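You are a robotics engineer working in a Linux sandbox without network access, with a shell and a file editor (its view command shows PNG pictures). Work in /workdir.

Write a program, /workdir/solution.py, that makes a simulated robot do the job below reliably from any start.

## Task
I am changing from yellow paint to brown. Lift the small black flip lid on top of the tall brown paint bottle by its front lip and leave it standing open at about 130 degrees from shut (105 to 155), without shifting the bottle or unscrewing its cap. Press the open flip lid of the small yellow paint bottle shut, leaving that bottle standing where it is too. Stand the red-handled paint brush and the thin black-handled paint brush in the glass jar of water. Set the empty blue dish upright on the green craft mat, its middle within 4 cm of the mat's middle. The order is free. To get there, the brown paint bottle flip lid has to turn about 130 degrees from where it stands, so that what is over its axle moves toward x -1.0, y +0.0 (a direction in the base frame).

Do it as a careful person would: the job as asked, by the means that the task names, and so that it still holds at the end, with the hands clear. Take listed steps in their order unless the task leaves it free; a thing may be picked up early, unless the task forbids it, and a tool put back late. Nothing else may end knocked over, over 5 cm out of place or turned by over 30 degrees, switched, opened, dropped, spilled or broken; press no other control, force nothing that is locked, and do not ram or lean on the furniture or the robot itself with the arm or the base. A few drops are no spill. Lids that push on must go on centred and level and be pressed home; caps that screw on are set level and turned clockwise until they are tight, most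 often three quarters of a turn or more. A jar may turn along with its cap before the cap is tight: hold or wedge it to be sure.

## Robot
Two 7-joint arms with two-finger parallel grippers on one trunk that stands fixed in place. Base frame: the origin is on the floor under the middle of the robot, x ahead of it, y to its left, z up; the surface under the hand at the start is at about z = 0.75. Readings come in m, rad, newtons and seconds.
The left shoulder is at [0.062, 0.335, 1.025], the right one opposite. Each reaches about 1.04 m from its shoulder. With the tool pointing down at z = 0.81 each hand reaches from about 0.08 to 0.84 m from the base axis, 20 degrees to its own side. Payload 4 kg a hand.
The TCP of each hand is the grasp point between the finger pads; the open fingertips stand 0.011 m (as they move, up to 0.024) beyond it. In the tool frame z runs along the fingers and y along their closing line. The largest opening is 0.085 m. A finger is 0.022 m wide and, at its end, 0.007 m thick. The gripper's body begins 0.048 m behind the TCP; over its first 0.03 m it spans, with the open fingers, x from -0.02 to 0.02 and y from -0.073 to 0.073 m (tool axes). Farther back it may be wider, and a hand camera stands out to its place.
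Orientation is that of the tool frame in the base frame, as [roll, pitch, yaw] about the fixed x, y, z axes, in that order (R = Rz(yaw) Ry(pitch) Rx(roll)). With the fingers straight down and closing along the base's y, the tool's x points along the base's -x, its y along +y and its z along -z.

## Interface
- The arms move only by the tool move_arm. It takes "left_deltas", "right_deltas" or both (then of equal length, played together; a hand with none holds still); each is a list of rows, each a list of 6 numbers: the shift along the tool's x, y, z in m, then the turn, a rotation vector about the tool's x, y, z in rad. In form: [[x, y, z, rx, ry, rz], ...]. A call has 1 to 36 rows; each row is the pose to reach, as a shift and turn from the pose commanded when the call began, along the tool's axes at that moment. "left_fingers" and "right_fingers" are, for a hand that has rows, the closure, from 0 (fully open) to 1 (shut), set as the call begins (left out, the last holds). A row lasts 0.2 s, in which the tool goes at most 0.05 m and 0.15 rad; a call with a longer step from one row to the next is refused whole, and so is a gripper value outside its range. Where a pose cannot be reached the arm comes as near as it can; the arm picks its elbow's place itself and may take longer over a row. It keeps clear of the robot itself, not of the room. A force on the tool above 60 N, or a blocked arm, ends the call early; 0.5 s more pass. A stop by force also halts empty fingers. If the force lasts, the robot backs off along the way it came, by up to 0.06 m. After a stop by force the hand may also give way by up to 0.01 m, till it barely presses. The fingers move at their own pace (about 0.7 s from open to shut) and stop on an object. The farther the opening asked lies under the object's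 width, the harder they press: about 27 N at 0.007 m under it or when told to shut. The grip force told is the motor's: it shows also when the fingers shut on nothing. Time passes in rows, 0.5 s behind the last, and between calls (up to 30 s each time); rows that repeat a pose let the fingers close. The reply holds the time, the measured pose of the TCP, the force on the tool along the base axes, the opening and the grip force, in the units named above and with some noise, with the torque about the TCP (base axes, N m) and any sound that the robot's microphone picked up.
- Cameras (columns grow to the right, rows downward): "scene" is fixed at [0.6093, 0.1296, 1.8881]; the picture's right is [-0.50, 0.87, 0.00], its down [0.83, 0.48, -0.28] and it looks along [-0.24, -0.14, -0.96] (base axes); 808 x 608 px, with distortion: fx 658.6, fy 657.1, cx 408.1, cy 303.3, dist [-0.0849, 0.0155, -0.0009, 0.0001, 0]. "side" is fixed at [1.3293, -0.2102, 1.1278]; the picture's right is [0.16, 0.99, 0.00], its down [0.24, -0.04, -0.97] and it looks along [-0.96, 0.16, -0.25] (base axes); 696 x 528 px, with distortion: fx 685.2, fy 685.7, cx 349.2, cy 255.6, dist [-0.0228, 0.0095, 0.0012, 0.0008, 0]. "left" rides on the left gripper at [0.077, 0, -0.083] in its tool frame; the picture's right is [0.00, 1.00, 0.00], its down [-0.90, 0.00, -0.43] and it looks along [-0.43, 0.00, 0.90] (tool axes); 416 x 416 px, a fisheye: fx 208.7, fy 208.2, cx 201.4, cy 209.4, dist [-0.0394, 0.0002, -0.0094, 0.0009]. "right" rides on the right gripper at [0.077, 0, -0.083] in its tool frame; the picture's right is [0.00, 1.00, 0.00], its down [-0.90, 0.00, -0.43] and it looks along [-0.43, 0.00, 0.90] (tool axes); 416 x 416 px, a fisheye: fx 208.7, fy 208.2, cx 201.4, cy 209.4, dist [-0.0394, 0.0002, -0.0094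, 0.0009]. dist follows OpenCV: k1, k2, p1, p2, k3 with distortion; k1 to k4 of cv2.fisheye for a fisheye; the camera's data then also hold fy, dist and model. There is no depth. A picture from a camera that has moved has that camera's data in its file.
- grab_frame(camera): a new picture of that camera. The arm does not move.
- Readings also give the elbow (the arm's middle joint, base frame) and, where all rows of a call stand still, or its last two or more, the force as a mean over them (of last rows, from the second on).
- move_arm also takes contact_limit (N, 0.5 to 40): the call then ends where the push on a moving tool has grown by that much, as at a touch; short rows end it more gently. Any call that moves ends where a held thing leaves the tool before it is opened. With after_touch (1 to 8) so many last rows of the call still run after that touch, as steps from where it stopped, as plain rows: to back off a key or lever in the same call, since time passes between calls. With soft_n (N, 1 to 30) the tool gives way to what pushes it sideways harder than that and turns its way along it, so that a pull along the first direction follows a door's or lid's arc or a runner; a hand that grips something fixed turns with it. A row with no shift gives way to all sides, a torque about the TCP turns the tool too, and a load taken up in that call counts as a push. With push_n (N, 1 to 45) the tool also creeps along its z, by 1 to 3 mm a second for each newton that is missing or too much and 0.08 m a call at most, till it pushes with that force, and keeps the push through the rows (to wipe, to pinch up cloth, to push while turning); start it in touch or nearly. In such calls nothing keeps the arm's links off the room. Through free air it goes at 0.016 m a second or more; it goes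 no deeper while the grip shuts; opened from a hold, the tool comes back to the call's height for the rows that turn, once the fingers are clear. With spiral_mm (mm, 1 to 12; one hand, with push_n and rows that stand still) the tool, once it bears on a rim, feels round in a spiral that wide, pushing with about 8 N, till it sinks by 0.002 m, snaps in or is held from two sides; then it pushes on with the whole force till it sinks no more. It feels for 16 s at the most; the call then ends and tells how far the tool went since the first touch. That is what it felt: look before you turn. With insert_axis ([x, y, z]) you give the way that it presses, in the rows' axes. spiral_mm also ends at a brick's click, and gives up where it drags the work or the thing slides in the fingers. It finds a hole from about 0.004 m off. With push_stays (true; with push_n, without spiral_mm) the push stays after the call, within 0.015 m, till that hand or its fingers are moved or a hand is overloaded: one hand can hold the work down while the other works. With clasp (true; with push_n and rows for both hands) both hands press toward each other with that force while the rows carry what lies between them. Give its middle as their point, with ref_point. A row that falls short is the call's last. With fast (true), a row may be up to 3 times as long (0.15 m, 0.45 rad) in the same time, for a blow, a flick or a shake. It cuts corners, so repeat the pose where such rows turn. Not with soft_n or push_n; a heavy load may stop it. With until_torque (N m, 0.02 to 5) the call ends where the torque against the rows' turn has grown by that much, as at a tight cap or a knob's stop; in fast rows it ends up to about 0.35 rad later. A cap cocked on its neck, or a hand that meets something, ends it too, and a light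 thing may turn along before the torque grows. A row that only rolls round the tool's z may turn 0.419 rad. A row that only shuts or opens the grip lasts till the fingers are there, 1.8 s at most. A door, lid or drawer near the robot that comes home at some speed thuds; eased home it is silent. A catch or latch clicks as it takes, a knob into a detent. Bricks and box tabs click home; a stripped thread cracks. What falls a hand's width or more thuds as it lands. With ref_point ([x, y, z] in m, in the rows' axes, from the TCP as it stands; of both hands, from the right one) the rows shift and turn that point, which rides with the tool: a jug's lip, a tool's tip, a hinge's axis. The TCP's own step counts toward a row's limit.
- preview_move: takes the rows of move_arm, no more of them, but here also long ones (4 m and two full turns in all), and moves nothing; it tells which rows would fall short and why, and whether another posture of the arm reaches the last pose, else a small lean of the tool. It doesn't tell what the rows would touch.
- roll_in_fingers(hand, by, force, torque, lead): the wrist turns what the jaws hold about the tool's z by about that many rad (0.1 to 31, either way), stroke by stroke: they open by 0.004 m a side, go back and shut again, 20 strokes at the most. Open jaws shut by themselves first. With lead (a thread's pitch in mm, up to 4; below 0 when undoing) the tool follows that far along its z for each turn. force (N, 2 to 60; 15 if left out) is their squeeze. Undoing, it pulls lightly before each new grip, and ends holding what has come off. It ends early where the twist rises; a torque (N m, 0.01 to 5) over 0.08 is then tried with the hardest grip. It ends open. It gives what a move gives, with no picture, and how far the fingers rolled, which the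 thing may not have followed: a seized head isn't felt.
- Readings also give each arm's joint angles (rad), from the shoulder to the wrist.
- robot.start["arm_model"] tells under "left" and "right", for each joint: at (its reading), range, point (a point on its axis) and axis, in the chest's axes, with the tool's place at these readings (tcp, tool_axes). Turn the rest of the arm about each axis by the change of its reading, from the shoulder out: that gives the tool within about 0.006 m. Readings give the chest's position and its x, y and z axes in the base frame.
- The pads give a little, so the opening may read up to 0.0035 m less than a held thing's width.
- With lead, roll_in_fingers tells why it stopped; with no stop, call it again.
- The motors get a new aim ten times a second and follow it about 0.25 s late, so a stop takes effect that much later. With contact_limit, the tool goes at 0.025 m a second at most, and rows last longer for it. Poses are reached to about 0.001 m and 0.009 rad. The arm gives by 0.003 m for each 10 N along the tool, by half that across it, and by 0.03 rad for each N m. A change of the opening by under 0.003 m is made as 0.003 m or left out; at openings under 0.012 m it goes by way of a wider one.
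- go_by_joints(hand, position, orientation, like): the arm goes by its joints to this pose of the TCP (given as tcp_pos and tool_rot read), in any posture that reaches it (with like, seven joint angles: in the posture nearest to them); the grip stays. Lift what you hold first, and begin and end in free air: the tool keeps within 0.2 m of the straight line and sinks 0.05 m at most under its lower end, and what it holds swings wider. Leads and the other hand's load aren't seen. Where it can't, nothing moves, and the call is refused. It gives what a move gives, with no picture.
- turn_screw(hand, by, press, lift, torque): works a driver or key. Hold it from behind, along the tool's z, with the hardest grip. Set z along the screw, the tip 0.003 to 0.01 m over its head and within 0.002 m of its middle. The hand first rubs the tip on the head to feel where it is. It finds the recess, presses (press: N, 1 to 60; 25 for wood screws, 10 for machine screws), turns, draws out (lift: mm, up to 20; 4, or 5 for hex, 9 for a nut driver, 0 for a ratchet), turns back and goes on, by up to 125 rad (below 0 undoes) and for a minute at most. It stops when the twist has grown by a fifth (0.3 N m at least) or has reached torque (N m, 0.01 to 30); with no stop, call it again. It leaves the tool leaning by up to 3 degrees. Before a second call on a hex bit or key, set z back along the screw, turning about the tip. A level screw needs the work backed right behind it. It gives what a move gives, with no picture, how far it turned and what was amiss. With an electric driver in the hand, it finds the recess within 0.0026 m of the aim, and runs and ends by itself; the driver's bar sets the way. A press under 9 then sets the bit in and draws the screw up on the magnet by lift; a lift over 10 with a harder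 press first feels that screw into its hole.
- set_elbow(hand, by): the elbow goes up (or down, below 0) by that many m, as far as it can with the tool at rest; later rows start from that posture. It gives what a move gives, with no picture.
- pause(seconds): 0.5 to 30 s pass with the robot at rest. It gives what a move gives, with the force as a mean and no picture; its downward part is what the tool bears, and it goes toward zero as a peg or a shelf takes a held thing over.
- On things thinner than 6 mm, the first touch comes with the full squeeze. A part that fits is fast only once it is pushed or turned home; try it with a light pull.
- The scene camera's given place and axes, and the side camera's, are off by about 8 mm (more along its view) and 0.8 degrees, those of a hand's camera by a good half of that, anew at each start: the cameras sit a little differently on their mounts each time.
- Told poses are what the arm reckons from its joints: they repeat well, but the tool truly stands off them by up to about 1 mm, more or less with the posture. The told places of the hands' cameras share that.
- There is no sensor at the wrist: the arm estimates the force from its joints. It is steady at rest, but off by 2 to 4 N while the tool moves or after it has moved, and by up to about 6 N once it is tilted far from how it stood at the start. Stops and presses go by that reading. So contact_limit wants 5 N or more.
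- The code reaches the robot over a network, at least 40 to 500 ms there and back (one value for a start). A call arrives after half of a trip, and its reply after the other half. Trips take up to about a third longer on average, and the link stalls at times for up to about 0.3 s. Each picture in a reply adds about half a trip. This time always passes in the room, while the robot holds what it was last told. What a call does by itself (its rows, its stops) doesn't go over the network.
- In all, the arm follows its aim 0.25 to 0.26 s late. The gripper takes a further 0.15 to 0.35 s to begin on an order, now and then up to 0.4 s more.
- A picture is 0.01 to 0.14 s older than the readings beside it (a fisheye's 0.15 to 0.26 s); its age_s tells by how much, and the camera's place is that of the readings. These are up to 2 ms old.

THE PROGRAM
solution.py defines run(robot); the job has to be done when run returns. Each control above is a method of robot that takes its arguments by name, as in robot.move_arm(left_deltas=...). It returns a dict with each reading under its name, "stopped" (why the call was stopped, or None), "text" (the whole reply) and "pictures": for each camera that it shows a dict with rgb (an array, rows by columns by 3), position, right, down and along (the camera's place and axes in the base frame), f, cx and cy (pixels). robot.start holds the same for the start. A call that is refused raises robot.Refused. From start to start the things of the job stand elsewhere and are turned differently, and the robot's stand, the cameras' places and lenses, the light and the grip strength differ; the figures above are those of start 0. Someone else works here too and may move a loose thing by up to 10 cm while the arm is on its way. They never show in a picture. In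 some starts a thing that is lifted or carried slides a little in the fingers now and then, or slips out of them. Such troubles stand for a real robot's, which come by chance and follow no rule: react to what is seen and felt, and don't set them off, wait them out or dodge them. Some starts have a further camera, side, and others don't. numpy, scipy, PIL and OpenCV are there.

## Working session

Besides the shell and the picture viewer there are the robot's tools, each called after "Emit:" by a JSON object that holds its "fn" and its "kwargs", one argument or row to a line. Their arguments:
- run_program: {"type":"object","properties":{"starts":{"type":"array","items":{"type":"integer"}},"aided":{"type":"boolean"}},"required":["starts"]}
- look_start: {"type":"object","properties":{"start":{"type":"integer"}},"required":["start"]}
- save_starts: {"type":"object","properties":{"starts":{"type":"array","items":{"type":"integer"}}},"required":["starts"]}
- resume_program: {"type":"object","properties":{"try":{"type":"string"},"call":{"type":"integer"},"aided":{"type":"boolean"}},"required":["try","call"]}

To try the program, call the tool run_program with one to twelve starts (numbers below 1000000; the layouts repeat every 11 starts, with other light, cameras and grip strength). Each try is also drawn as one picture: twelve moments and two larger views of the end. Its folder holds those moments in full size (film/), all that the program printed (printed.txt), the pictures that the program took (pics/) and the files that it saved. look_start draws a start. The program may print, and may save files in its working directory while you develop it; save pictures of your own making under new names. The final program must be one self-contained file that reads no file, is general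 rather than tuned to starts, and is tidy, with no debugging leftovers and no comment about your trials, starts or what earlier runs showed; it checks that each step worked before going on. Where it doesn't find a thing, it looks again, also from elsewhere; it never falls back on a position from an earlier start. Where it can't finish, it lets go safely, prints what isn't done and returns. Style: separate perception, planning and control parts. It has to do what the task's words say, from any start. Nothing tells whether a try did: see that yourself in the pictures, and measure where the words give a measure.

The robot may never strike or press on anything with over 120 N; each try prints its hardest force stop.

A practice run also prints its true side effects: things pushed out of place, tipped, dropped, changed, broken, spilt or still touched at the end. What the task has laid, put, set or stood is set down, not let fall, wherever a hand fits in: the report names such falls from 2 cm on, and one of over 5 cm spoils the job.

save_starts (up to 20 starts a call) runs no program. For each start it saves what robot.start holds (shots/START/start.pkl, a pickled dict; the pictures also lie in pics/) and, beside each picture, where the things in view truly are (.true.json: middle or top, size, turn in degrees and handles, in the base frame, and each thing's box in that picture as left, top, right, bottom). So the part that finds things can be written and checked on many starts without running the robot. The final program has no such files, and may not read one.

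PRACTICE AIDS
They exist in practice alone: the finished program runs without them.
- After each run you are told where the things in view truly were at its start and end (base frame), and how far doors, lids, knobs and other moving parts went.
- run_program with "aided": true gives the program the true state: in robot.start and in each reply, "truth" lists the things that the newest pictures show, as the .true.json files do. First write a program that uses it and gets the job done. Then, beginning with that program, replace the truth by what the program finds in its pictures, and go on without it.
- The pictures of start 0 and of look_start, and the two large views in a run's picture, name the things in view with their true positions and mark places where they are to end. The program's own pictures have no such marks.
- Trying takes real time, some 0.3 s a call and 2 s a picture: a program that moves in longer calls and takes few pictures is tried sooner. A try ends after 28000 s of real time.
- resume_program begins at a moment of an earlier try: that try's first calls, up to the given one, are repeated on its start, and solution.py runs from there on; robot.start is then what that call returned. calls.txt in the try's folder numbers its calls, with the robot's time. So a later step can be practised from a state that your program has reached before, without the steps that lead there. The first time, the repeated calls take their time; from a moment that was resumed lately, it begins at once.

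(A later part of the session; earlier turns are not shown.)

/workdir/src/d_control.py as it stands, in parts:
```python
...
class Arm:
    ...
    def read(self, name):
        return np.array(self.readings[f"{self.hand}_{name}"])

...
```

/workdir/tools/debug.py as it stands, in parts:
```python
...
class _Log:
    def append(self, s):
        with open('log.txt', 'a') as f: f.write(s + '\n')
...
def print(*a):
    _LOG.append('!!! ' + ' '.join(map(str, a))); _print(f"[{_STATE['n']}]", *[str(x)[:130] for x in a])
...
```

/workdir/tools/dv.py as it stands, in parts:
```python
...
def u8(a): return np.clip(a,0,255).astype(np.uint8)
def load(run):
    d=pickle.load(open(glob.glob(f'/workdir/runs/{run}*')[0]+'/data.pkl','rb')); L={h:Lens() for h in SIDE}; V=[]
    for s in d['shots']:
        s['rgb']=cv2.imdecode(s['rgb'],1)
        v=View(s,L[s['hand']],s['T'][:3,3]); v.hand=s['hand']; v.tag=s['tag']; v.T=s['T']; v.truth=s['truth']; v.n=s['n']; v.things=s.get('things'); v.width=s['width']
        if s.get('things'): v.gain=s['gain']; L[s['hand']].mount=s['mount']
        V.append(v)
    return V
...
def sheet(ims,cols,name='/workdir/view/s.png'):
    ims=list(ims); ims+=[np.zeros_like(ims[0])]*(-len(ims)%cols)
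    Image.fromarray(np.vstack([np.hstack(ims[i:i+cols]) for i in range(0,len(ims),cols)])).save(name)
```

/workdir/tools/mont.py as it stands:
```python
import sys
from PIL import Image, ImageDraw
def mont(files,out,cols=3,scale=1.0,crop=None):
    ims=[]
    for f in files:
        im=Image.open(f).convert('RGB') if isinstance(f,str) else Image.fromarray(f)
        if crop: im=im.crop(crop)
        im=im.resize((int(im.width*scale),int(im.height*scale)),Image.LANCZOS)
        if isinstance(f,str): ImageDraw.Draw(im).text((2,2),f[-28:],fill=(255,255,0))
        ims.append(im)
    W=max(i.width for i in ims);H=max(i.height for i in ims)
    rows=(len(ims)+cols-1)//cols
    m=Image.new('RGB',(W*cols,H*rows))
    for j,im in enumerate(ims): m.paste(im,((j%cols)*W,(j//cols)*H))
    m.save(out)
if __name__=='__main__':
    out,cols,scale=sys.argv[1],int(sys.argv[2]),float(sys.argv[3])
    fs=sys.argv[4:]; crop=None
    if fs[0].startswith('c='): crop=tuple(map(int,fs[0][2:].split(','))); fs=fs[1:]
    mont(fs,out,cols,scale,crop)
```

View /workdir/view/s.png

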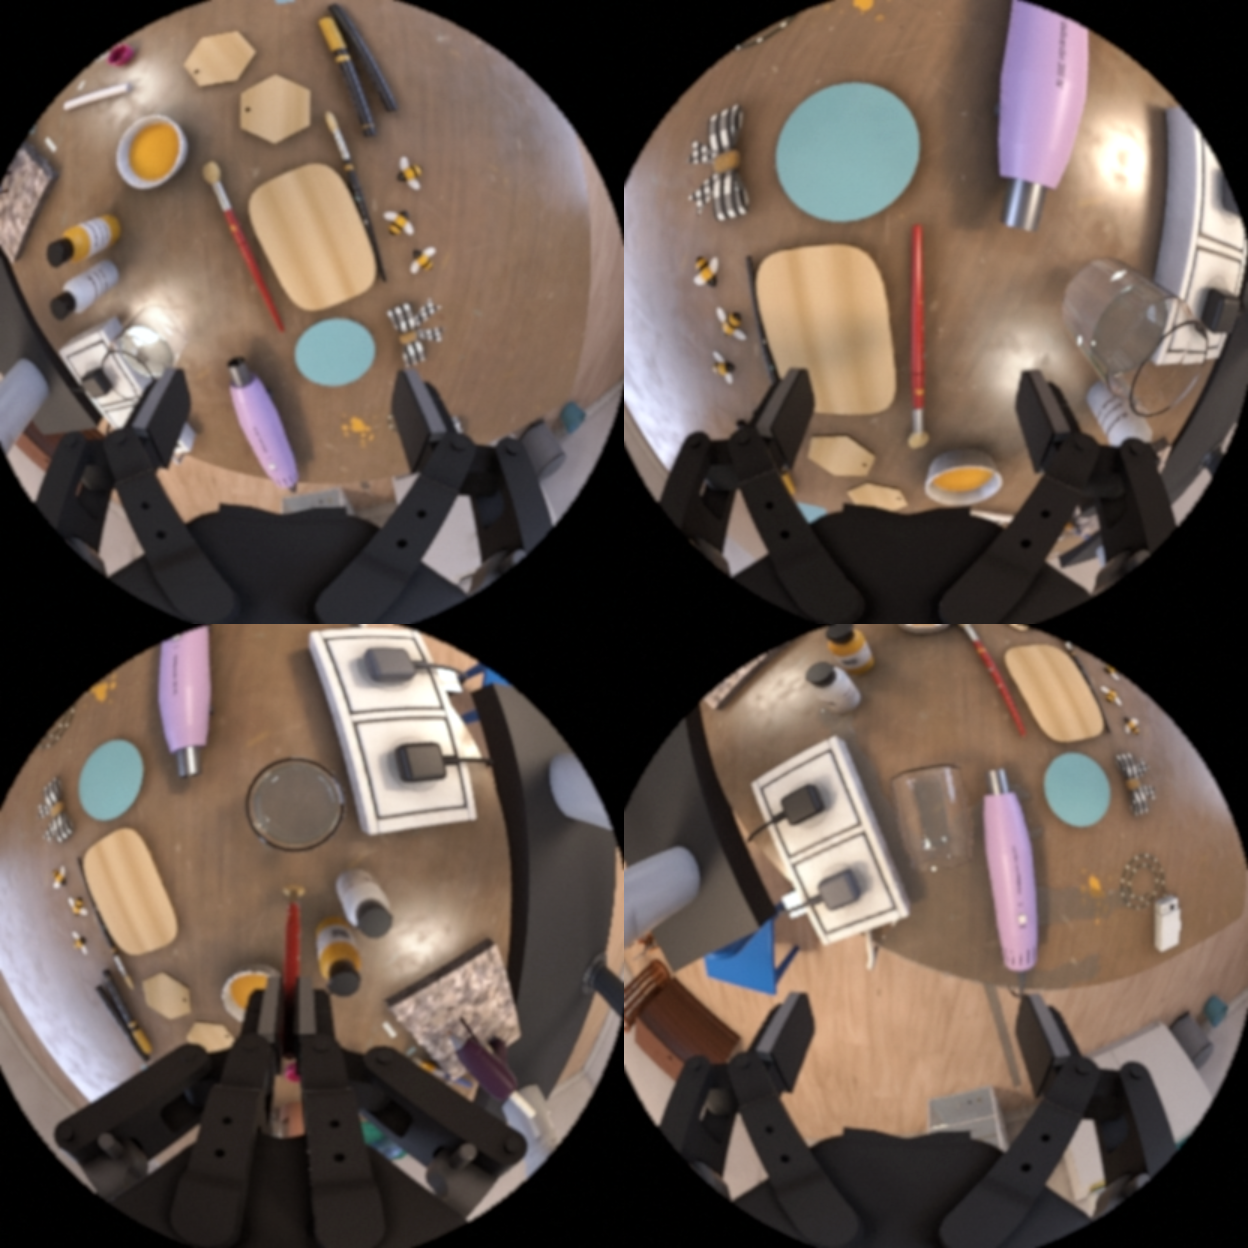

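```bash
cd /workdir; cat > /tmp/a.py <<'E'
exec(open('/workdir/tools/dv.py').read())
ims=[]
import re
for r in sorted(glob.glob('runs/02[467]_*')):
    r=os.path.basename(r)
    V=load(r)
    for v in V:
        if v.tag.startswith('stand_brush>look'):
            im=np.ascontiguousarray(u8(v.raw*v.gain)[90:380,150:255]); 
            cv2.putText(im,r[-3:]+' '+str(v.n),(2,12),0,0.4,(255,255,0),1)
            cv2.putText(im,'%.1f'%(v.width*1000),(2,26),0,0.4,(255,255,0),1)
            ims.append(im)
print(len(ims))
sheet(ims,16)
E
python3 /tmp/a.py; grep -h -B3 -A0 "slipped" runs/02[467]*/log.txt | grep -v "^--" | cut -c1-200 | grep -v '!!!' | sed 's/  */ /g' | tail -60
```

```text
60
359 t727 r move stand_brush>take_brush>feel [ 0.5666 -0.041 0.7743] F[ 0.4 -2.6 -0.2] w0.0176 ["stopped in row 15 (right hand): the force on the tool changed by as much as was asked; the commanded p
360 t728 r move stand_brush>take_brush>take>grip [ 0.5667 -0.041 0.7743] F[ 0.9 -2.2 -0.9] w0.0061 
361 t731 r move stand_brush>carry>move [ 0.5641 -0.0426 0.9153] F[ 0.6 -0.8 -2. ] w0.0 ['heard: thud', 'stopped in row 8 (right hand): the held thing left the tool; the commanded pose is now the meas
358 t700 r move stand_brush>take_brush>feel [ 0.6408 -0.0911 0.774 ] F[ 0.1 -0.8 0.5] w0.0172 ["stopped in row 16 (right hand): the force on the tool changed by as much as was asked; the commanded p
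359 t701 r move stand_brush>take_brush>take>grip [ 0.641 -0.0911 0.7741] F[ 0.6 -1.2 0.1] w0.0063 
360 t703 r move stand_brush>carry>move [ 0.6396 -0.093 0.8891] F[-1.4 -0.8 -1. ] w0.0 ['stopped in row 6 (right hand): the held thing left the tool; the commanded pose is now the measured one']
141 t273 r move move_dish>move [ 0.5043 -0.2446 0.7793] F[ 1. -0.3 1.3] w0.0851 
142 t275 r move move_dish>take>grip [ 0.5042 -0.2443 0.7794] F[ 1. -0.6 2.4] w0.0707 
143 t276 r move move_dish>carry>move [ 0.504 -0.245 0.8741] F[-2.5 -0.2 -0.8] w0.0532 ['stopped in row 5 (right hand): the held thing left the tool; the commanded pose is now the measured one']
359 t599 r move stand_brush>take_brush>feel [ 0.5616 -0.3354 0.7738] F[0.9 0.9 1.5] w0.0148 ["stopped in row 16 (right hand): the force on the tool changed by as much as was asked; the commanded pose
360 t601 r move stand_brush>take_brush>take>grip [ 0.5618 -0.3351 0.7742] F[ 0.1 0. -0.3] w0.0065 
361 t602 r move stand_brush>carry>move [ 0.5607 -0.336 0.9128] F[ 1.7 -2.2 0.5] w0.0 ['heard: thud', 'stopped in row 8 (right hand): the held thing left the tool; the commanded pose is now the meas
368 t633 r move stand_brush>lay_clear>take_brush>touch_down>feel [ 0.7265 -0.1702 0.7743] F[-2.4 -1.1 1.4] w0.0201 ['stops so far: 1', "stopped in row 15 (right hand): the force on the tool changed 
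369 t634 r move stand_brush>lay_clear>take_brush>take>grip [ 0.7266 -0.1703 0.7745] F[-1.9 -1. 0.4] w0.0065 ['stops so far: 1']
370 t637 r move stand_brush>lay_clear>carry>move [ 0.7212 -0.1695 0.914 ] F[-0.4 2. -1.9] w0.0 ['stops so far: 1', 'stopped in row 8 (right hand): the held thing left the tool; the commanded pose i
320 t593 r move stand_brush>take_brush>touch_down>feel [ 0.5643 -0.3347 0.7751] F[0.8 0. 1.1] w0.015 ["stopped in row 15 (right hand): the force on the tool changed by as much as was asked; the comm
321 t595 r move stand_brush>take_brush>take>grip [ 0.5644 -0.3346 0.7752] F[1.1 0. 0.6] w0.0063 
322 t597 r move stand_brush>carry>move [ 0.5627 -0.3356 0.8856] F[ 0.9 0.1 -0.1] w0.0 ['heard: thud', 'stopped in row 6 (right hand): the held thing left the tool; the commanded pose is now the meas
317 t606 r move stand_brush>lay_clear>take_brush>take>grip [ 0.7268 -0.2201 0.7747] F[ 0.4 -1.4 -0.2] w0.0064 
318 t610 r move stand_brush>lay_clear>carry>move [0.6317 0.0227 0.7966] F[1.7 0. 0.9] w0.0064 
319 t612 r move stand_brush>lay_clear>touch_down>feel [0.6314 0.023 0.779 ] F[0.1 0.6 0. ] w0.0 ['stopped in row 10 (right hand): the held thing left the tool; the commanded pose is now the measured 
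```

View /workdir/view/s.png

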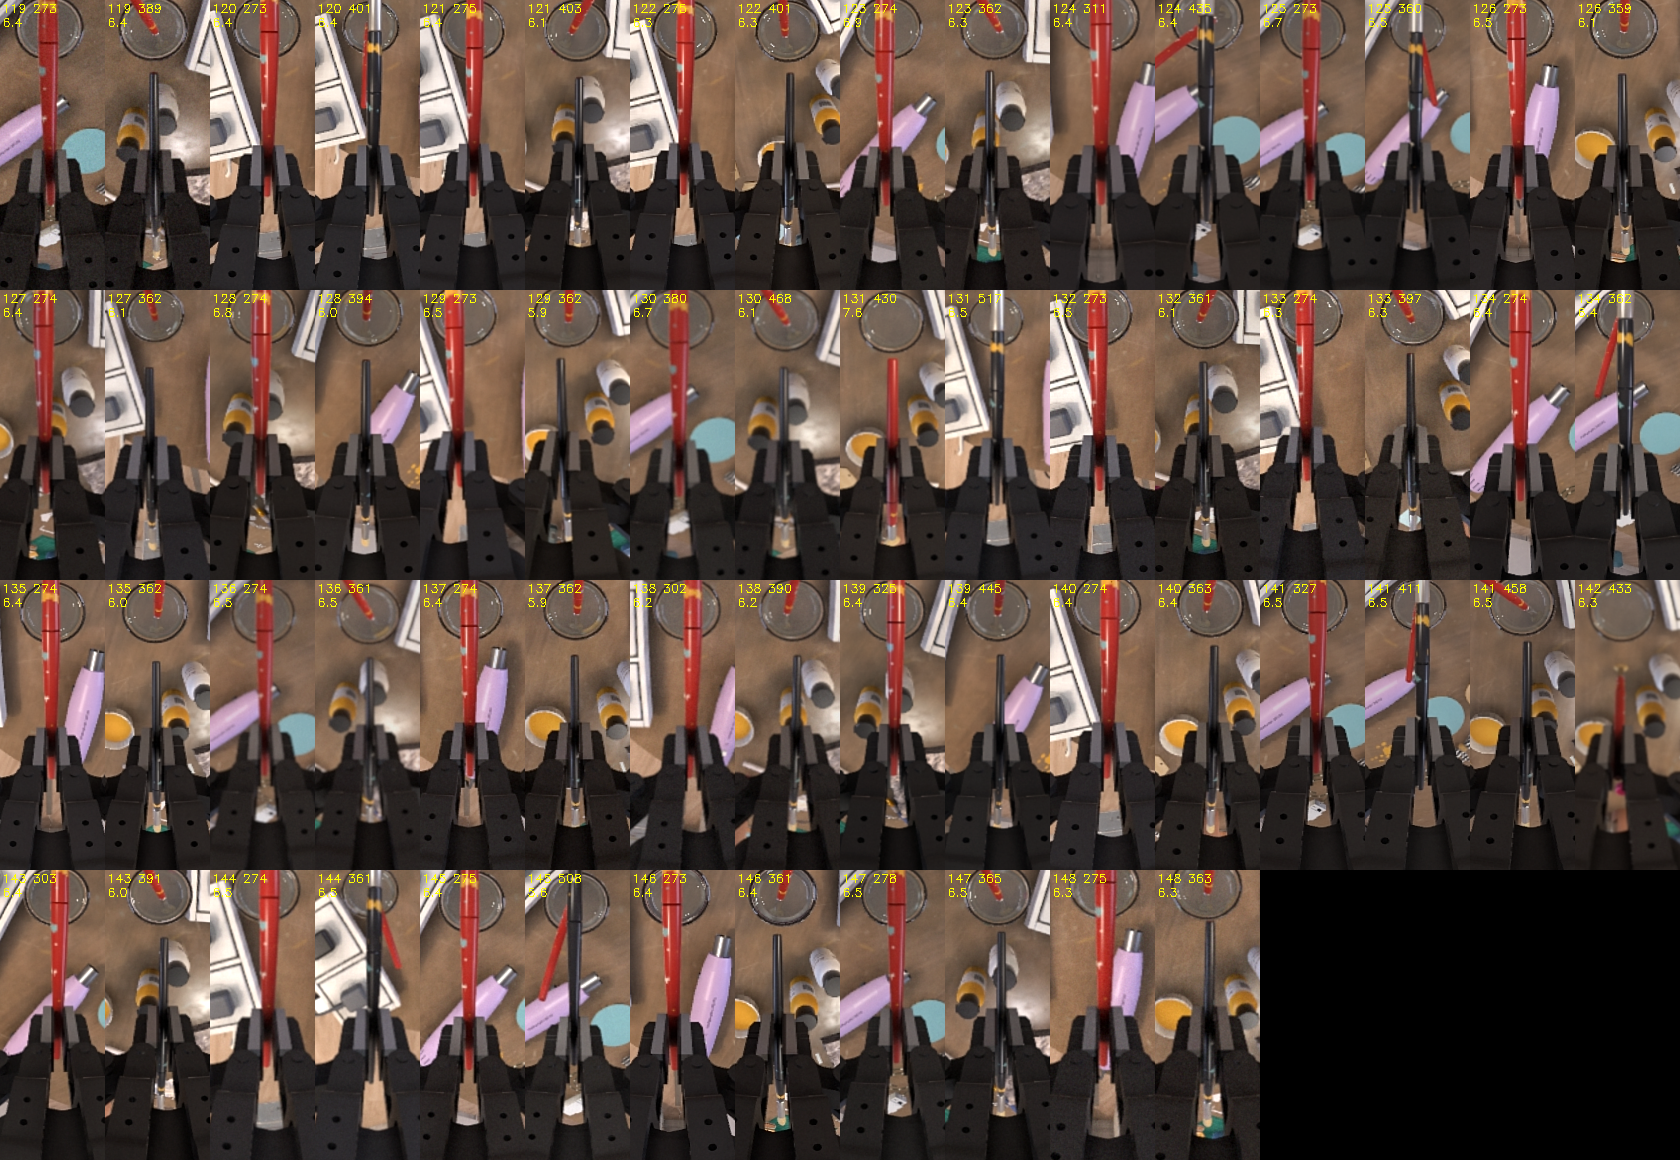

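```bash
cd /workdir; cat src/b_xbrush.py
```

```text
@dataclass(frozen=True)
class Brush:
    """A paint brush, or an array of guesses at one; axis runs from the bristles' tip to the handle's end."""
    length: float
    head: float
    thick: float
    thin: float
    colour: object
    tip: np.ndarray = None
    axis: np.ndarray = None
    LYING = 0.004

    @property
    def foot(self):
        return self.at(self.length / 2)

    def at(self, along):
        return self.tip + np.asarray(along)[..., None] * self.axis

    def girth(self, along):
        """The radius at this distance from the tip."""
        return np.interp(along, [self.head + 0.02, self.length], [self.thick / 2, self.thin / 2])

    def moved(self, T):
        return replace(self, tip=carry(T, self.tip), axis=T[:3, :3] @ self.axis)

    def shifted(self, by):
        return replace(self, tip=self.tip + by)

    def solids(self):
        section = circle(np.zeros(3), 1, 4) @ frame(self.axis, [0.3, 0.5, 0.8]).T
        return [np.vstack([self.at(end) + self.girth(end) * section for end in (0, self.length)])]


RED = Brush(length=0.19, head=0.05, thick=0.010, thin=0.005, colour=redness)
BLACK = Brush(length=0.18, head=0.05, thick=0.0075, thin=0.0035, colour=lack_of_red)


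def ridge(middle, one_side, other_side):
    return np.tanh((middle - np.maximum(one_side, other_side)) / 0.2)


def brush_marks(brush, view, along):
    """How much each place stands out from both its sides as it should (past the ends, not), and whether it shows."""
    spine = brush.at(along)
    aside = unit(np.cross(brush.axis, spine - view.eye))
    wide = brush.girth(along) + np.where(along < 0.02, 0.007, 0.003)
    colours, seen = view.sample(spine + np.multiply.outer([0, -0.35, 0.35, -1, 1], aside * wide[:, None]))
    value = np.where(along < brush.head, lightness(colours), brush.colour(colours))
    marks = ridge(value[:3].mean(0), value[3], value[4])
    return np.where((along > 0) & (along < brush.length), marks, -np.maximum(marks, 0)), seen.all(0)


def brush_score(brush, views, start, end, step=0.002, share=1.0):
    """How well the views show this stretch of the brush, up to 1; this share of the stretch has to be in sight."""
    along, scores = np.arange(start + step / 2, end, step), []
    for view in views:
        marks, seen = brush_marks(brush, view, along)
        scores.append(np.mean(marks * seen, -1) / np.maximum(np.mean(seen, -1), share))
    return np.mean(scores, 0)


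def spot_brushes(kind, views, plan, z):
    """The few best thin level bars of the handle's colour that run on into a light head."""
    colours, count = fused(views, plan.points(z))
    shown = shrink(count >= min(len(views), 2), 6)
    layers = blur(np.dstack([kind.colour(colours), lightness(colours), ramp(colours @ LUMA, 200, 160), shown]), 0.7)
    side = int(np.hypot(*plan.shape))
    handle, head = int((kind.length - kind.head) / plan.cell), int(kind.head / plan.cell)
    flank, found = round((kind.thick / 2 + 0.003) / plan.cell), []
    for angle in rad(np.arange(0, 180, 2)):
        R = turn([0, 0, angle])[:2, :2]
        warp = np.column_stack([R, np.array(plan.shape[::-1]) / 2 - R @ [side / 2, side / 2]])
        turned = cv2.warpAffine(layers, warp, (side, side), flags=cv2.INTER_LINEAR | cv2.WARP_INVERSE_MAP)
        sides = np.roll(turned, flank, 0), np.roll(turned, -flank, 0)
        marks = ridge(turned, *sides) * np.minimum(*sides)[..., 3:]
        marks[..., 0] *= 0.5 + 0.5 * np.maximum(*sides)[..., 2]
        bars = [cv2.blur(marks[..., i], (size, 1)) for i, size in enumerate((handle, head))]
        for way in (1, -1):
            score = np.roll(bars[0], -way * ((handle + head) // 2), 1) * (0.25 + np.maximum(bars[1], 0))
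            row, column = np.unravel_index(score.argmax(), score.shape)
            x, y = warp @ [column - way * head / 2, row, 1]
            found.append((score[row, column], replace(kind, tip=plan.point(y, x, z), axis=way * heading(angle))))
    best = []
    for score, brush in sorted(found, key=lambda option: -option[0]):
        is_new = all(apart(brush.tip, other.tip) > 0.025 or brush.axis @ other.axis < 0.95 for other in best)
        if score > 0.15 and is_new:
            best.append(brush)
    return best[:3]


def find_brush(kind, views, table, centre, reach):
    """A brush that lies on the table or, if that fits plainly better, on something low."""
    plan, best, most = Plan(centre, np.add(reach, kind.length / 4), 0.0015), None, 0.65
    for rise in (Brush.LYING, 0.015, 0.03):
        for guess in spot_brushes(kind, views, plan, table + rise):
            near = [view for view in views if apart(view.eye, guess.foot) < 0.2]
            flat = replace(guess, tip=at_height(guess.tip, table + Brush.LYING))
            for start, level, doubt in ((flat, True, 0), (guess, False, 0.07)) if near else ():
                brush = fit_brush(start, near, level)
                head, handle = (brush_score(brush, near, *ends) for ends in ((0, kind.head), (kind.head, kind.length)))
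                score = np.sqrt(max(head, 0) * max(handle, 0)) - doubt
                if score > most and brush.at([0, kind.length])[:, 2].min() > table - 0.003:
                    best, most = brush, score
        if most > 0.75:
            break
    return best


def fit_brush(brush, views, level=True):
    """A lying brush fitted closely to the views; if level, the heights of its ends stay."""
    aside = unit(np.cross(UP, brush.axis))

    def changed(d):
        rises = (0, 0) if level else d[3:]
        tip = brush.tip + aside * d[0] + brush.axis * d[2] + UP * rises[0]
        end = brush.at(brush.length + d[2]) + aside * d[1] + UP * rises[1]
        return replace(brush, tip=tip, axis=unit(end - tip))

    steps = np.array([0.0015, 0.0015, 0.003] + [0.003, 0.003] * (not level))
    return changed(climb(lambda d: brush_score(changed(d), views, -0.012, brush.length + 0.012), steps))


def find_standing(kind, views, jar):
    """A brush that stands on the jar's floor and comes out of its mouth."""
    floor, inside = jar.foot + UP * Jar.FLOOR, Jar.RIM - 0.003
    guesses = np.array(list(itertools.product(disc(floor, inside, 0.007), disc(jar.mouth, inside, 0.0025))))

    def fit(brush, step=0.002):
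        return brush_score(brush, views, kind.head + 0.02, kind.length, step)

    def through_mouth(tip, crossing):
        return replace(kind, tip=tip, axis=unit(crossing - tip))

    def refined(tip, crossing):
        def changed(d):
            off = tip + [*d[:2], 0] - floor
            return through_mouth(floor + unit(off) * min(norm(off), Jar.RIM), crossing + [*d[2:], 0])

        return changed(climb(lambda d: fit(changed(d)), np.array([0.003, 0.003, 0.001, 0.001])))

    scores = fit(through_mouth(guesses[:, :1], guesses[:, 1:]), 0.008)
    best = max((refined(*guess) for guess in guesses[np.argsort(-scores)[:3]]), key=fit)
    return best if fit(best) > 0.55 else None


def finger_room(brush, views, along):
    """For each place along a lying brush, the bare width left and right of it over a finger's breadth."""
    run, off = np.arange(-0.02, brush.length + 0.02, 0.001), np.arange(0.0015, 0.025, 0.0005)
    aside, rooms = unit(np.cross(UP, brush.axis)), []
    bleeding = np.interp(off, [0.003, 0.009], [1.0, 0.25])
    for side in (1, -1):
        points = brush.at(run)[:, None] + side * aside * (brush.girth(run)[:, None] + off)[..., None]
        taken = blur(foreign(fused(views, points)[0], tint=bleeding, shade=1.3), 1) > 1
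        taken[:, :3] &= taken[:, 3:4]
        taken[:, -1] = True
        room = ndimage.median_filter(off[taken.argmax(1)], 3)
        rooms.append(np.interp(along, run, ndimage.minimum_filter1d(room, 25)))
    return np.array(rooms)


BRUSHES = {"red brush": RED, "black brush": BLACK}
FINDERS = {
    "yellow bottle": partial(find_bottle, YELLOW), "brown bottle": partial(find_bottle, BROWN),
    "dish": find_dish, "mat": find_mat, "jar": find_jar,
    **{name: partial(find_brush, kind) for name, kind in BRUSHES.items()},
}


class Scene:
    """What is known of the table: the job's things by name, and everything else as clutter."""

    def __init__(self, views, table):
        self.table = calibrate(views, table)
        self.mosaic = Mosaic(views, self.table)
        self.things = {name: finder(views, self.table, *WORKSPACE) for name, finder in FINDERS.items()}
        plan, heights = standing_heights(views, self.mosaic)
        floor = plan.points(self.table)
        for thing in self.things.values():
            if hasattr(thing, "radius"):
                heights[apart(floor, thing.foot) < thing.radius + 0.008] = 0
        self.clutter = np.vstack([floor[heights > level] + UP * level for level in np.arange(0.004, 0.18, 0.006)])
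        bare = (blur(foreign(self.mosaic.colours), 1) < 0.9) & (self.mosaic.count > 2)
        self.elbow_room = cv2.distanceTransform(bare.astype(np.uint8), cv2.DIST_L2, 5) * self.mosaic.plan.cell

    def surfaces(self, without):
        """Points on everything that stands on the table but the one thing."""
        solids = [solid for name, thing in self.things.items() if thing and name != without for solid in thing.solids()]
        return np.vstack([self.clutter] + [np.linspace(*np.split(solid, 2), 40).reshape(-1, 3) for solid in solids])

    def bare_round(self, points):
        """How far the bare table reaches round these points."""
        return self.mosaic.plan.read(self.elbow_room, points)
```

```bash
cd /workdir; cat src/a_geometry.py; sed -n 1,190p src/b_view.py
```

```text
"""Changing from yellow paint to brown at a craft table.

Opens the brown bottle's flip lid, shuts the yellow bottle's, sets the blue dish on the green mat
and stands the red and the black brush in the water jar.

Parts: geometry, perception (pictures to things), planning (things to poses), control (poses to
robot calls) and the job, which looks, acts and checks for each step. Lengths are in m.
"""
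import itertools
import warnings
from contextlib import contextmanager
from dataclasses import dataclass, replace
from functools import partial

import cv2
import numpy as np
from scipy import ndimage
from scipy.optimize import least_squares, minimize
from scipy.spatial import cKDTree
from scipy.spatial.transform import Rotation

# ======================================================================================
# Geometry
# ======================================================================================

UP = np.array([0.0, 0.0, 1.0])
SIDE = {"left": 1, "right": -1}
OTHER = {"left": "right", "right": "left"}
FULL_OPENING = 0.085
rad = np.radians


def norm(v):
    return np.linalg.norm(v, axis=-1)


def unit(v):
    v = np.asarray(v, float)
    return v / np.maximum(norm(v), 1e-12)[..., None]


def heading(angle):
    """The level unit vector at this angle from the base's x."""
    return np.stack([np.cos(angle), np.sin(angle), np.zeros_like(angle, float)], -1)


def bearing(v):
    return float(np.arctan2(v[1], v[0]))


def at_height(p, z):
    return np.array([p[0], p[1], z], float)


def apart(a, b):
    """Distance in plan."""
    return norm(np.asarray(a)[..., :2] - np.asarray(b)[..., :2])


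def turn(vector):
    return cv2.Rodrigues(np.asarray(vector, float))[0]


def turn_vector(R):
    return Rotation.from_matrix(R).as_rotvec()


def angle_between(A, B):
    """How far two poses are turned from each other."""
    return norm(turn_vector(A[:3, :3].T @ B[:3, :3]))


def pose(position, R):
    T = np.eye(4)
    T[:3, :3], T[:3, 3] = R, position
    return T


def frame(z, x):
    """The rotation with this z axis and its x axis as near to x as can be."""
    z = unit(z)
    x = unit(np.asarray(x, float) - z * np.dot(x, z))
    return np.column_stack([x, np.cross(z, x), z])


def tool(azimuth, tilt=0.0, roll=0.0):
    """Fingers down, leaning toward the azimuth by tilt; unrolled, the camera is on the other side."""
    ahead = heading(azimuth)
    z = ahead * np.sin(tilt) - UP * np.cos(tilt)
    return frame(z, -ahead * np.cos(tilt) - UP * np.sin(tilt)) @ turn([0, 0, roll])


def carry(T, points):
    return np.asarray(points) @ T[:3, :3].T + T[:3, 3]


def shifted(T, by):
    return pose(T[:3, 3] + by, T[:3, :3])


def backed(T, by):
    return shifted(T, -by * T[:3, 2])


def putting(local, point, R):
    """The pose with rotation R that puts a point of the tool frame on a point of the base frame."""
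    return pose(point - R @ np.asarray(local, float), R)


def through(poses, step, swing):
    """Evenly spaced poses along the way through these poses, the first left out."""
    out = []
    for A, B in zip(poses, poses[1:]):
        shift, spin = B[:3, 3] - A[:3, 3], turn_vector(A[:3, :3].T @ B[:3, :3])
        count = max(1, int(np.ceil(max(norm(shift) / step, norm(spin) / swing))))
        out += [pose(A[:3, 3] + shift * k, A[:3, :3] @ turn(spin * k)) for k in np.arange(1, count + 1) / count]
    return out


def circle(centre, radius, count=24):
    return np.asarray(centre) + radius * heading(np.arange(count) * 2 * np.pi / count)


def fingertip(opening):
    """How far the fingertips stand beyond the TCP."""
    return 0.011 + 0.057 * (np.sqrt(1 - ((opening / 2 - 0.006) / 0.057) ** 2) - 0.768)



# ======================================================================================
# Perception
# ======================================================================================

CAMERA = pose([0.077, 0.0, -0.083], frame([-0.4304, 0.0, 0.9026], [0.0, 1.0, 0.0]))
WORKSPACE = (0.55, 0.0), (0.42, 0.68)
TABLE_COLOUR = np.array([140.0, 112.0, 92.0])
LUMA = np.array([0.3, 0.55, 0.15], np.float32)


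class Lens:
    """How a hand's camera truly sits on its mount."""

    def __init__(self):
        self.mount = np.eye(4)


class View:
    """A picture from a hand's fisheye camera."""

    def __init__(self, picture, lens, tcp):
        self.raw = np.ascontiguousarray(picture["rgb"], np.uint8)
        self.tool = pose(tcp, frame(picture["along"], picture["right"]) @ CAMERA[:3, :3].T)
        self.focal = np.array([picture["f"], picture.get("fy", picture["f"])])
        self.middle = np.array([picture["cx"], picture["cy"]]) + 0.5
        self.bend = np.array(picture["dist"][:4], float)
        self.lens = lens
        self.nudge = np.eye(4)
        self.gain = np.ones(3, np.float32)

    @property
    def pose(self):
        return self.tool @ CAMERA @ self.lens.mount @ self.nudge

    @property
    def eye(self):
        return self.pose[:3, 3]

    def local(self, points):
        return (np.asarray(points) - self.eye) @ self.pose[:3, :3]

    def project(self, points):
        local = self.local(points)
        off = np.hypot(local[..., 0], local[..., 1])
        angle = np.arctan2(off, local[..., 2])
        square, k = angle * angle, self.bend
        bent = angle * (1 + square * (k[0] + square * (k[1] + square * (k[2] + square * k[3]))))
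        return local[..., :2] * (bent / np.maximum(off, 1e-9))[..., None] * self.focal + self.middle

    def shows(self, pixels):
        """Whether pixels lie in the image circle and above the gripper."""
        across, down = np.moveaxis(pixels - self.middle, -1, 0) / self.focal[0]
        inside = (pixels.min(-1) > 2) & (pixels[..., 0] < self.raw.shape[1] - 3)
        return inside & (np.hypot(across, down) < 0.98) & (down < 0.11)

    def colours(self, pixels):
        count = pixels.size // 2
        block = np.resize(pixels.astype(np.float32), (count // 256 + 1, 256, 2))
        colours = cv2.remap(self.raw, block, None, cv2.INTER_LINEAR).reshape(-1, 3)[:count]
        return colours.reshape(*pixels.shape[:-1], 3) * self.gain

    def sample(self, points):
        """Colours where the points appear, and whether each of them does."""
        pixels = self.project(points)
        return self.colours(pixels), self.shows(pixels)


class Plan:
    """A level grid; rows run along y and columns along x."""

    def __init__(self, centre, reach, cell):
        self.cell = cell
        half = np.ceil(np.broadcast_to(reach, 2) / cell)
        self.corner = np.asarray(centre)[:2] - half * cell
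        self.shape = tuple((2 * half[::-1] + 1).astype(int))

    def point(self, row, column, z):
        row, column, z = np.broadcast_arrays(row, column, z)
        return np.stack([self.corner[0] + column * self.cell, self.corner[1] + row * self.cell, z], -1)

    def points(self, z):
        return self.point(*np.indices(self.shape), z)

    def read(self, image, points, outside=0):
        column, row = np.moveaxis((np.asarray(points)[..., :2] - self.corner) / self.cell, -1, 0)
        return ndimage.map_coordinates(image.astype(np.float32), [row, column], order=1, cval=outside)


def disc(centre, radius, cell):
    points = Plan(centre, radius, cell).points(centre[2]).reshape(-1, 3)
    return points[apart(points, centre) < radius]


def blur(image, sigma):
    return cv2.GaussianBlur(np.asarray(image, np.float32), (0, 0), sigma)


def ramp(value, zero, one):
    return np.clip((value - zero) / (one - zero), 0, 1)


def shrink(mask, cells):
    return cv2.distanceTransform(mask.astype(np.uint8), cv2.DIST_L2, 3) > cells


def fused(views, points, within=0.33):
    """The median colour that the nearer views give each point, and how many of them show it."""
    stack = np.full((len(views), *points.shape), np.inf, np.float32)
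    for view, layer in zip(views, stack):
        near = apart(points, view.eye) < within
        if near.any():
            colours, seen = view.sample(points[near])
            layer[near] = np.where(seen[:, None], colours, np.inf)
    stack.sort(0)
    count = np.isfinite(stack[..., :1]).sum(0, keepdims=True)
    middle = sum(np.take_along_axis(stack, np.maximum(i, 0), 0)[0] for i in ((count - 1) // 2, count // 2)) / 2
    return np.where(count[0] > 0, middle, TABLE_COLOUR).astype(np.float32), count[0, ..., 0]


def matched_rays(views, table):
    """Spots that two views share, as columns: view, other view, the ray in the one's axes, in the other's."""
    plan = Plan(*WORKSPACE, 0.0015)
    floor, patterns, masks = plan.points(table), [], []
    for view in views:
        colours, seen = view.sample(floor)
        grey = np.log(colours @ LUMA + 10)
        patterns.append((128 + 127 * np.tanh(4 * (blur(grey, 0.8) - blur(grey, 5)))).astype(np.uint8))
        masks.append(shrink(seen & (apart(floor, view.eye) < 0.33), 9))
    matches = []
    for a, b in itertools.combinations(range(len(views)), 2):
        shared = (masks[a] & masks[b]).astype(np.uint8)
        here = cv2.goodFeaturesToTrack(patterns[a], 150, 0.02, 8, mask=shared, blockSize=7)
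        if here is None:
            continue
        there = cv2.calcOpticalFlowPyrLK(patterns[a], patterns[b], here, None, winSize=(15, 15), maxLevel=2)[0]
        for p, q in zip(here[:, 0].tolist(), there[:, 0].tolist()):
            if not (0 < q[0] < plan.shape[1] - 1 and 0 < q[1] < plan.shape[0] - 1):
                continue
            ends = ((a, p), (b, q))
            patches = [cv2.getRectSubPix(patterns[i], (15, 15), spot) for i, spot in ends]
            if cv2.matchTemplate(*patches, cv2.TM_CCOEFF_NORMED)[0, 0] > 0.85:
                rays = [unit(views[i].local(plan.point(spot[1], spot[0], table))) for i, spot in ends]
                matches.append((a, b, *rays))
    return [np.array(column) for column in zip(*matches)]


def fingertip_rays(views):
    """The rays, in the camera's axes, to the inner edges of the open fingertips, which stay dark in all views."""
    x, y = np.meshgrid(np.arange(-0.004, 0.003, 0.0005), np.arange(0.026, 0.058, 0.0001), indexing="ij")
    first, rays = views[0], []
    light = np.sort([view.raw @ LUMA for view in views], 0)[len(views) // 2:].mean(0)
    for side in (1, -1):
        points = carry(first.tool, np.stack([x, side * y, np.full_like(x, fingertip(FULL_OPENING))], -1))
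        profile = cv2.remap(light, first.project(points).astype(np.float32), None, cv2.INTER_CUBIC).mean(0)
        edge = np.argmin(ndimage.gaussian_filter1d(profile, 8, order=1))
        rays.append(first.local(carry(first.tool, [0, side * y[0, edge], fingertip(FULL_OPENING)])))
    return np.array(rays)


def calibrate(views, table):
    """Sets the lenses so that the views agree with each other; returns the table's height."""
    lenses = list(dict.fromkeys(view.lens for view in views))
    spread = np.r_[np.tile([0.006] * 3 + [0.01] * 3, len(lenses)), np.tile([0.0005] * 3 + [0.001] * 3, len(views))]

    def crossings(values, a, b, rays_a, rays_b):
        changes = [pose(v[:3], turn(v[3:])) for v in (values * spread).reshape(-1, 6)]
        for lens, change in zip(lenses, changes):
            lens.mount = change
        for view, change in zip(views, changes[len(lenses):]):
            view.nudge = change
        poses = np.array([view.pose for view in views])
        one, other = (np.einsum("nij,nj->ni", poses[i, :3, :3], rays) for i, rays in ((a, rays_a), (b, rays_b)))
        base, normal = poses[b, :3, 3] - poses[a, :3, 3], np.cross(one, other)
        sine = norm(normal) + 1e-6
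        depth = (np.cross(base, other) * normal).sum(1) / sine ** 2
        return (base * normal).sum(1) / sine, poses[a, 2, 3] + one[:, 2] * depth, sine

    def finger_miss(view, rays):
        camera = CAMERA @ view.lens.mount
        rays = rays @ camera[:3, :3].T
        ends = camera[:3, 3] + rays * (fingertip(FULL_OPENING) - camera[2, 3]) / rays[:, 2:]
        return ends[:, 1].mean()

    def misfit(values, matches, fingers, scale):
        miss = crossings(values, *matches)[0] / scale
        off_centre = np.array([finger_miss(*finger) for finger in fingers]) / 0.001
        return np.r_[0.5 * np.sign(miss) * np.sqrt(np.log1p(miss ** 2)), 6 * np.arctan(off_centre), values]

    values = np.zeros(len(spread))
    for scale in (0.001, 0.0003):
```

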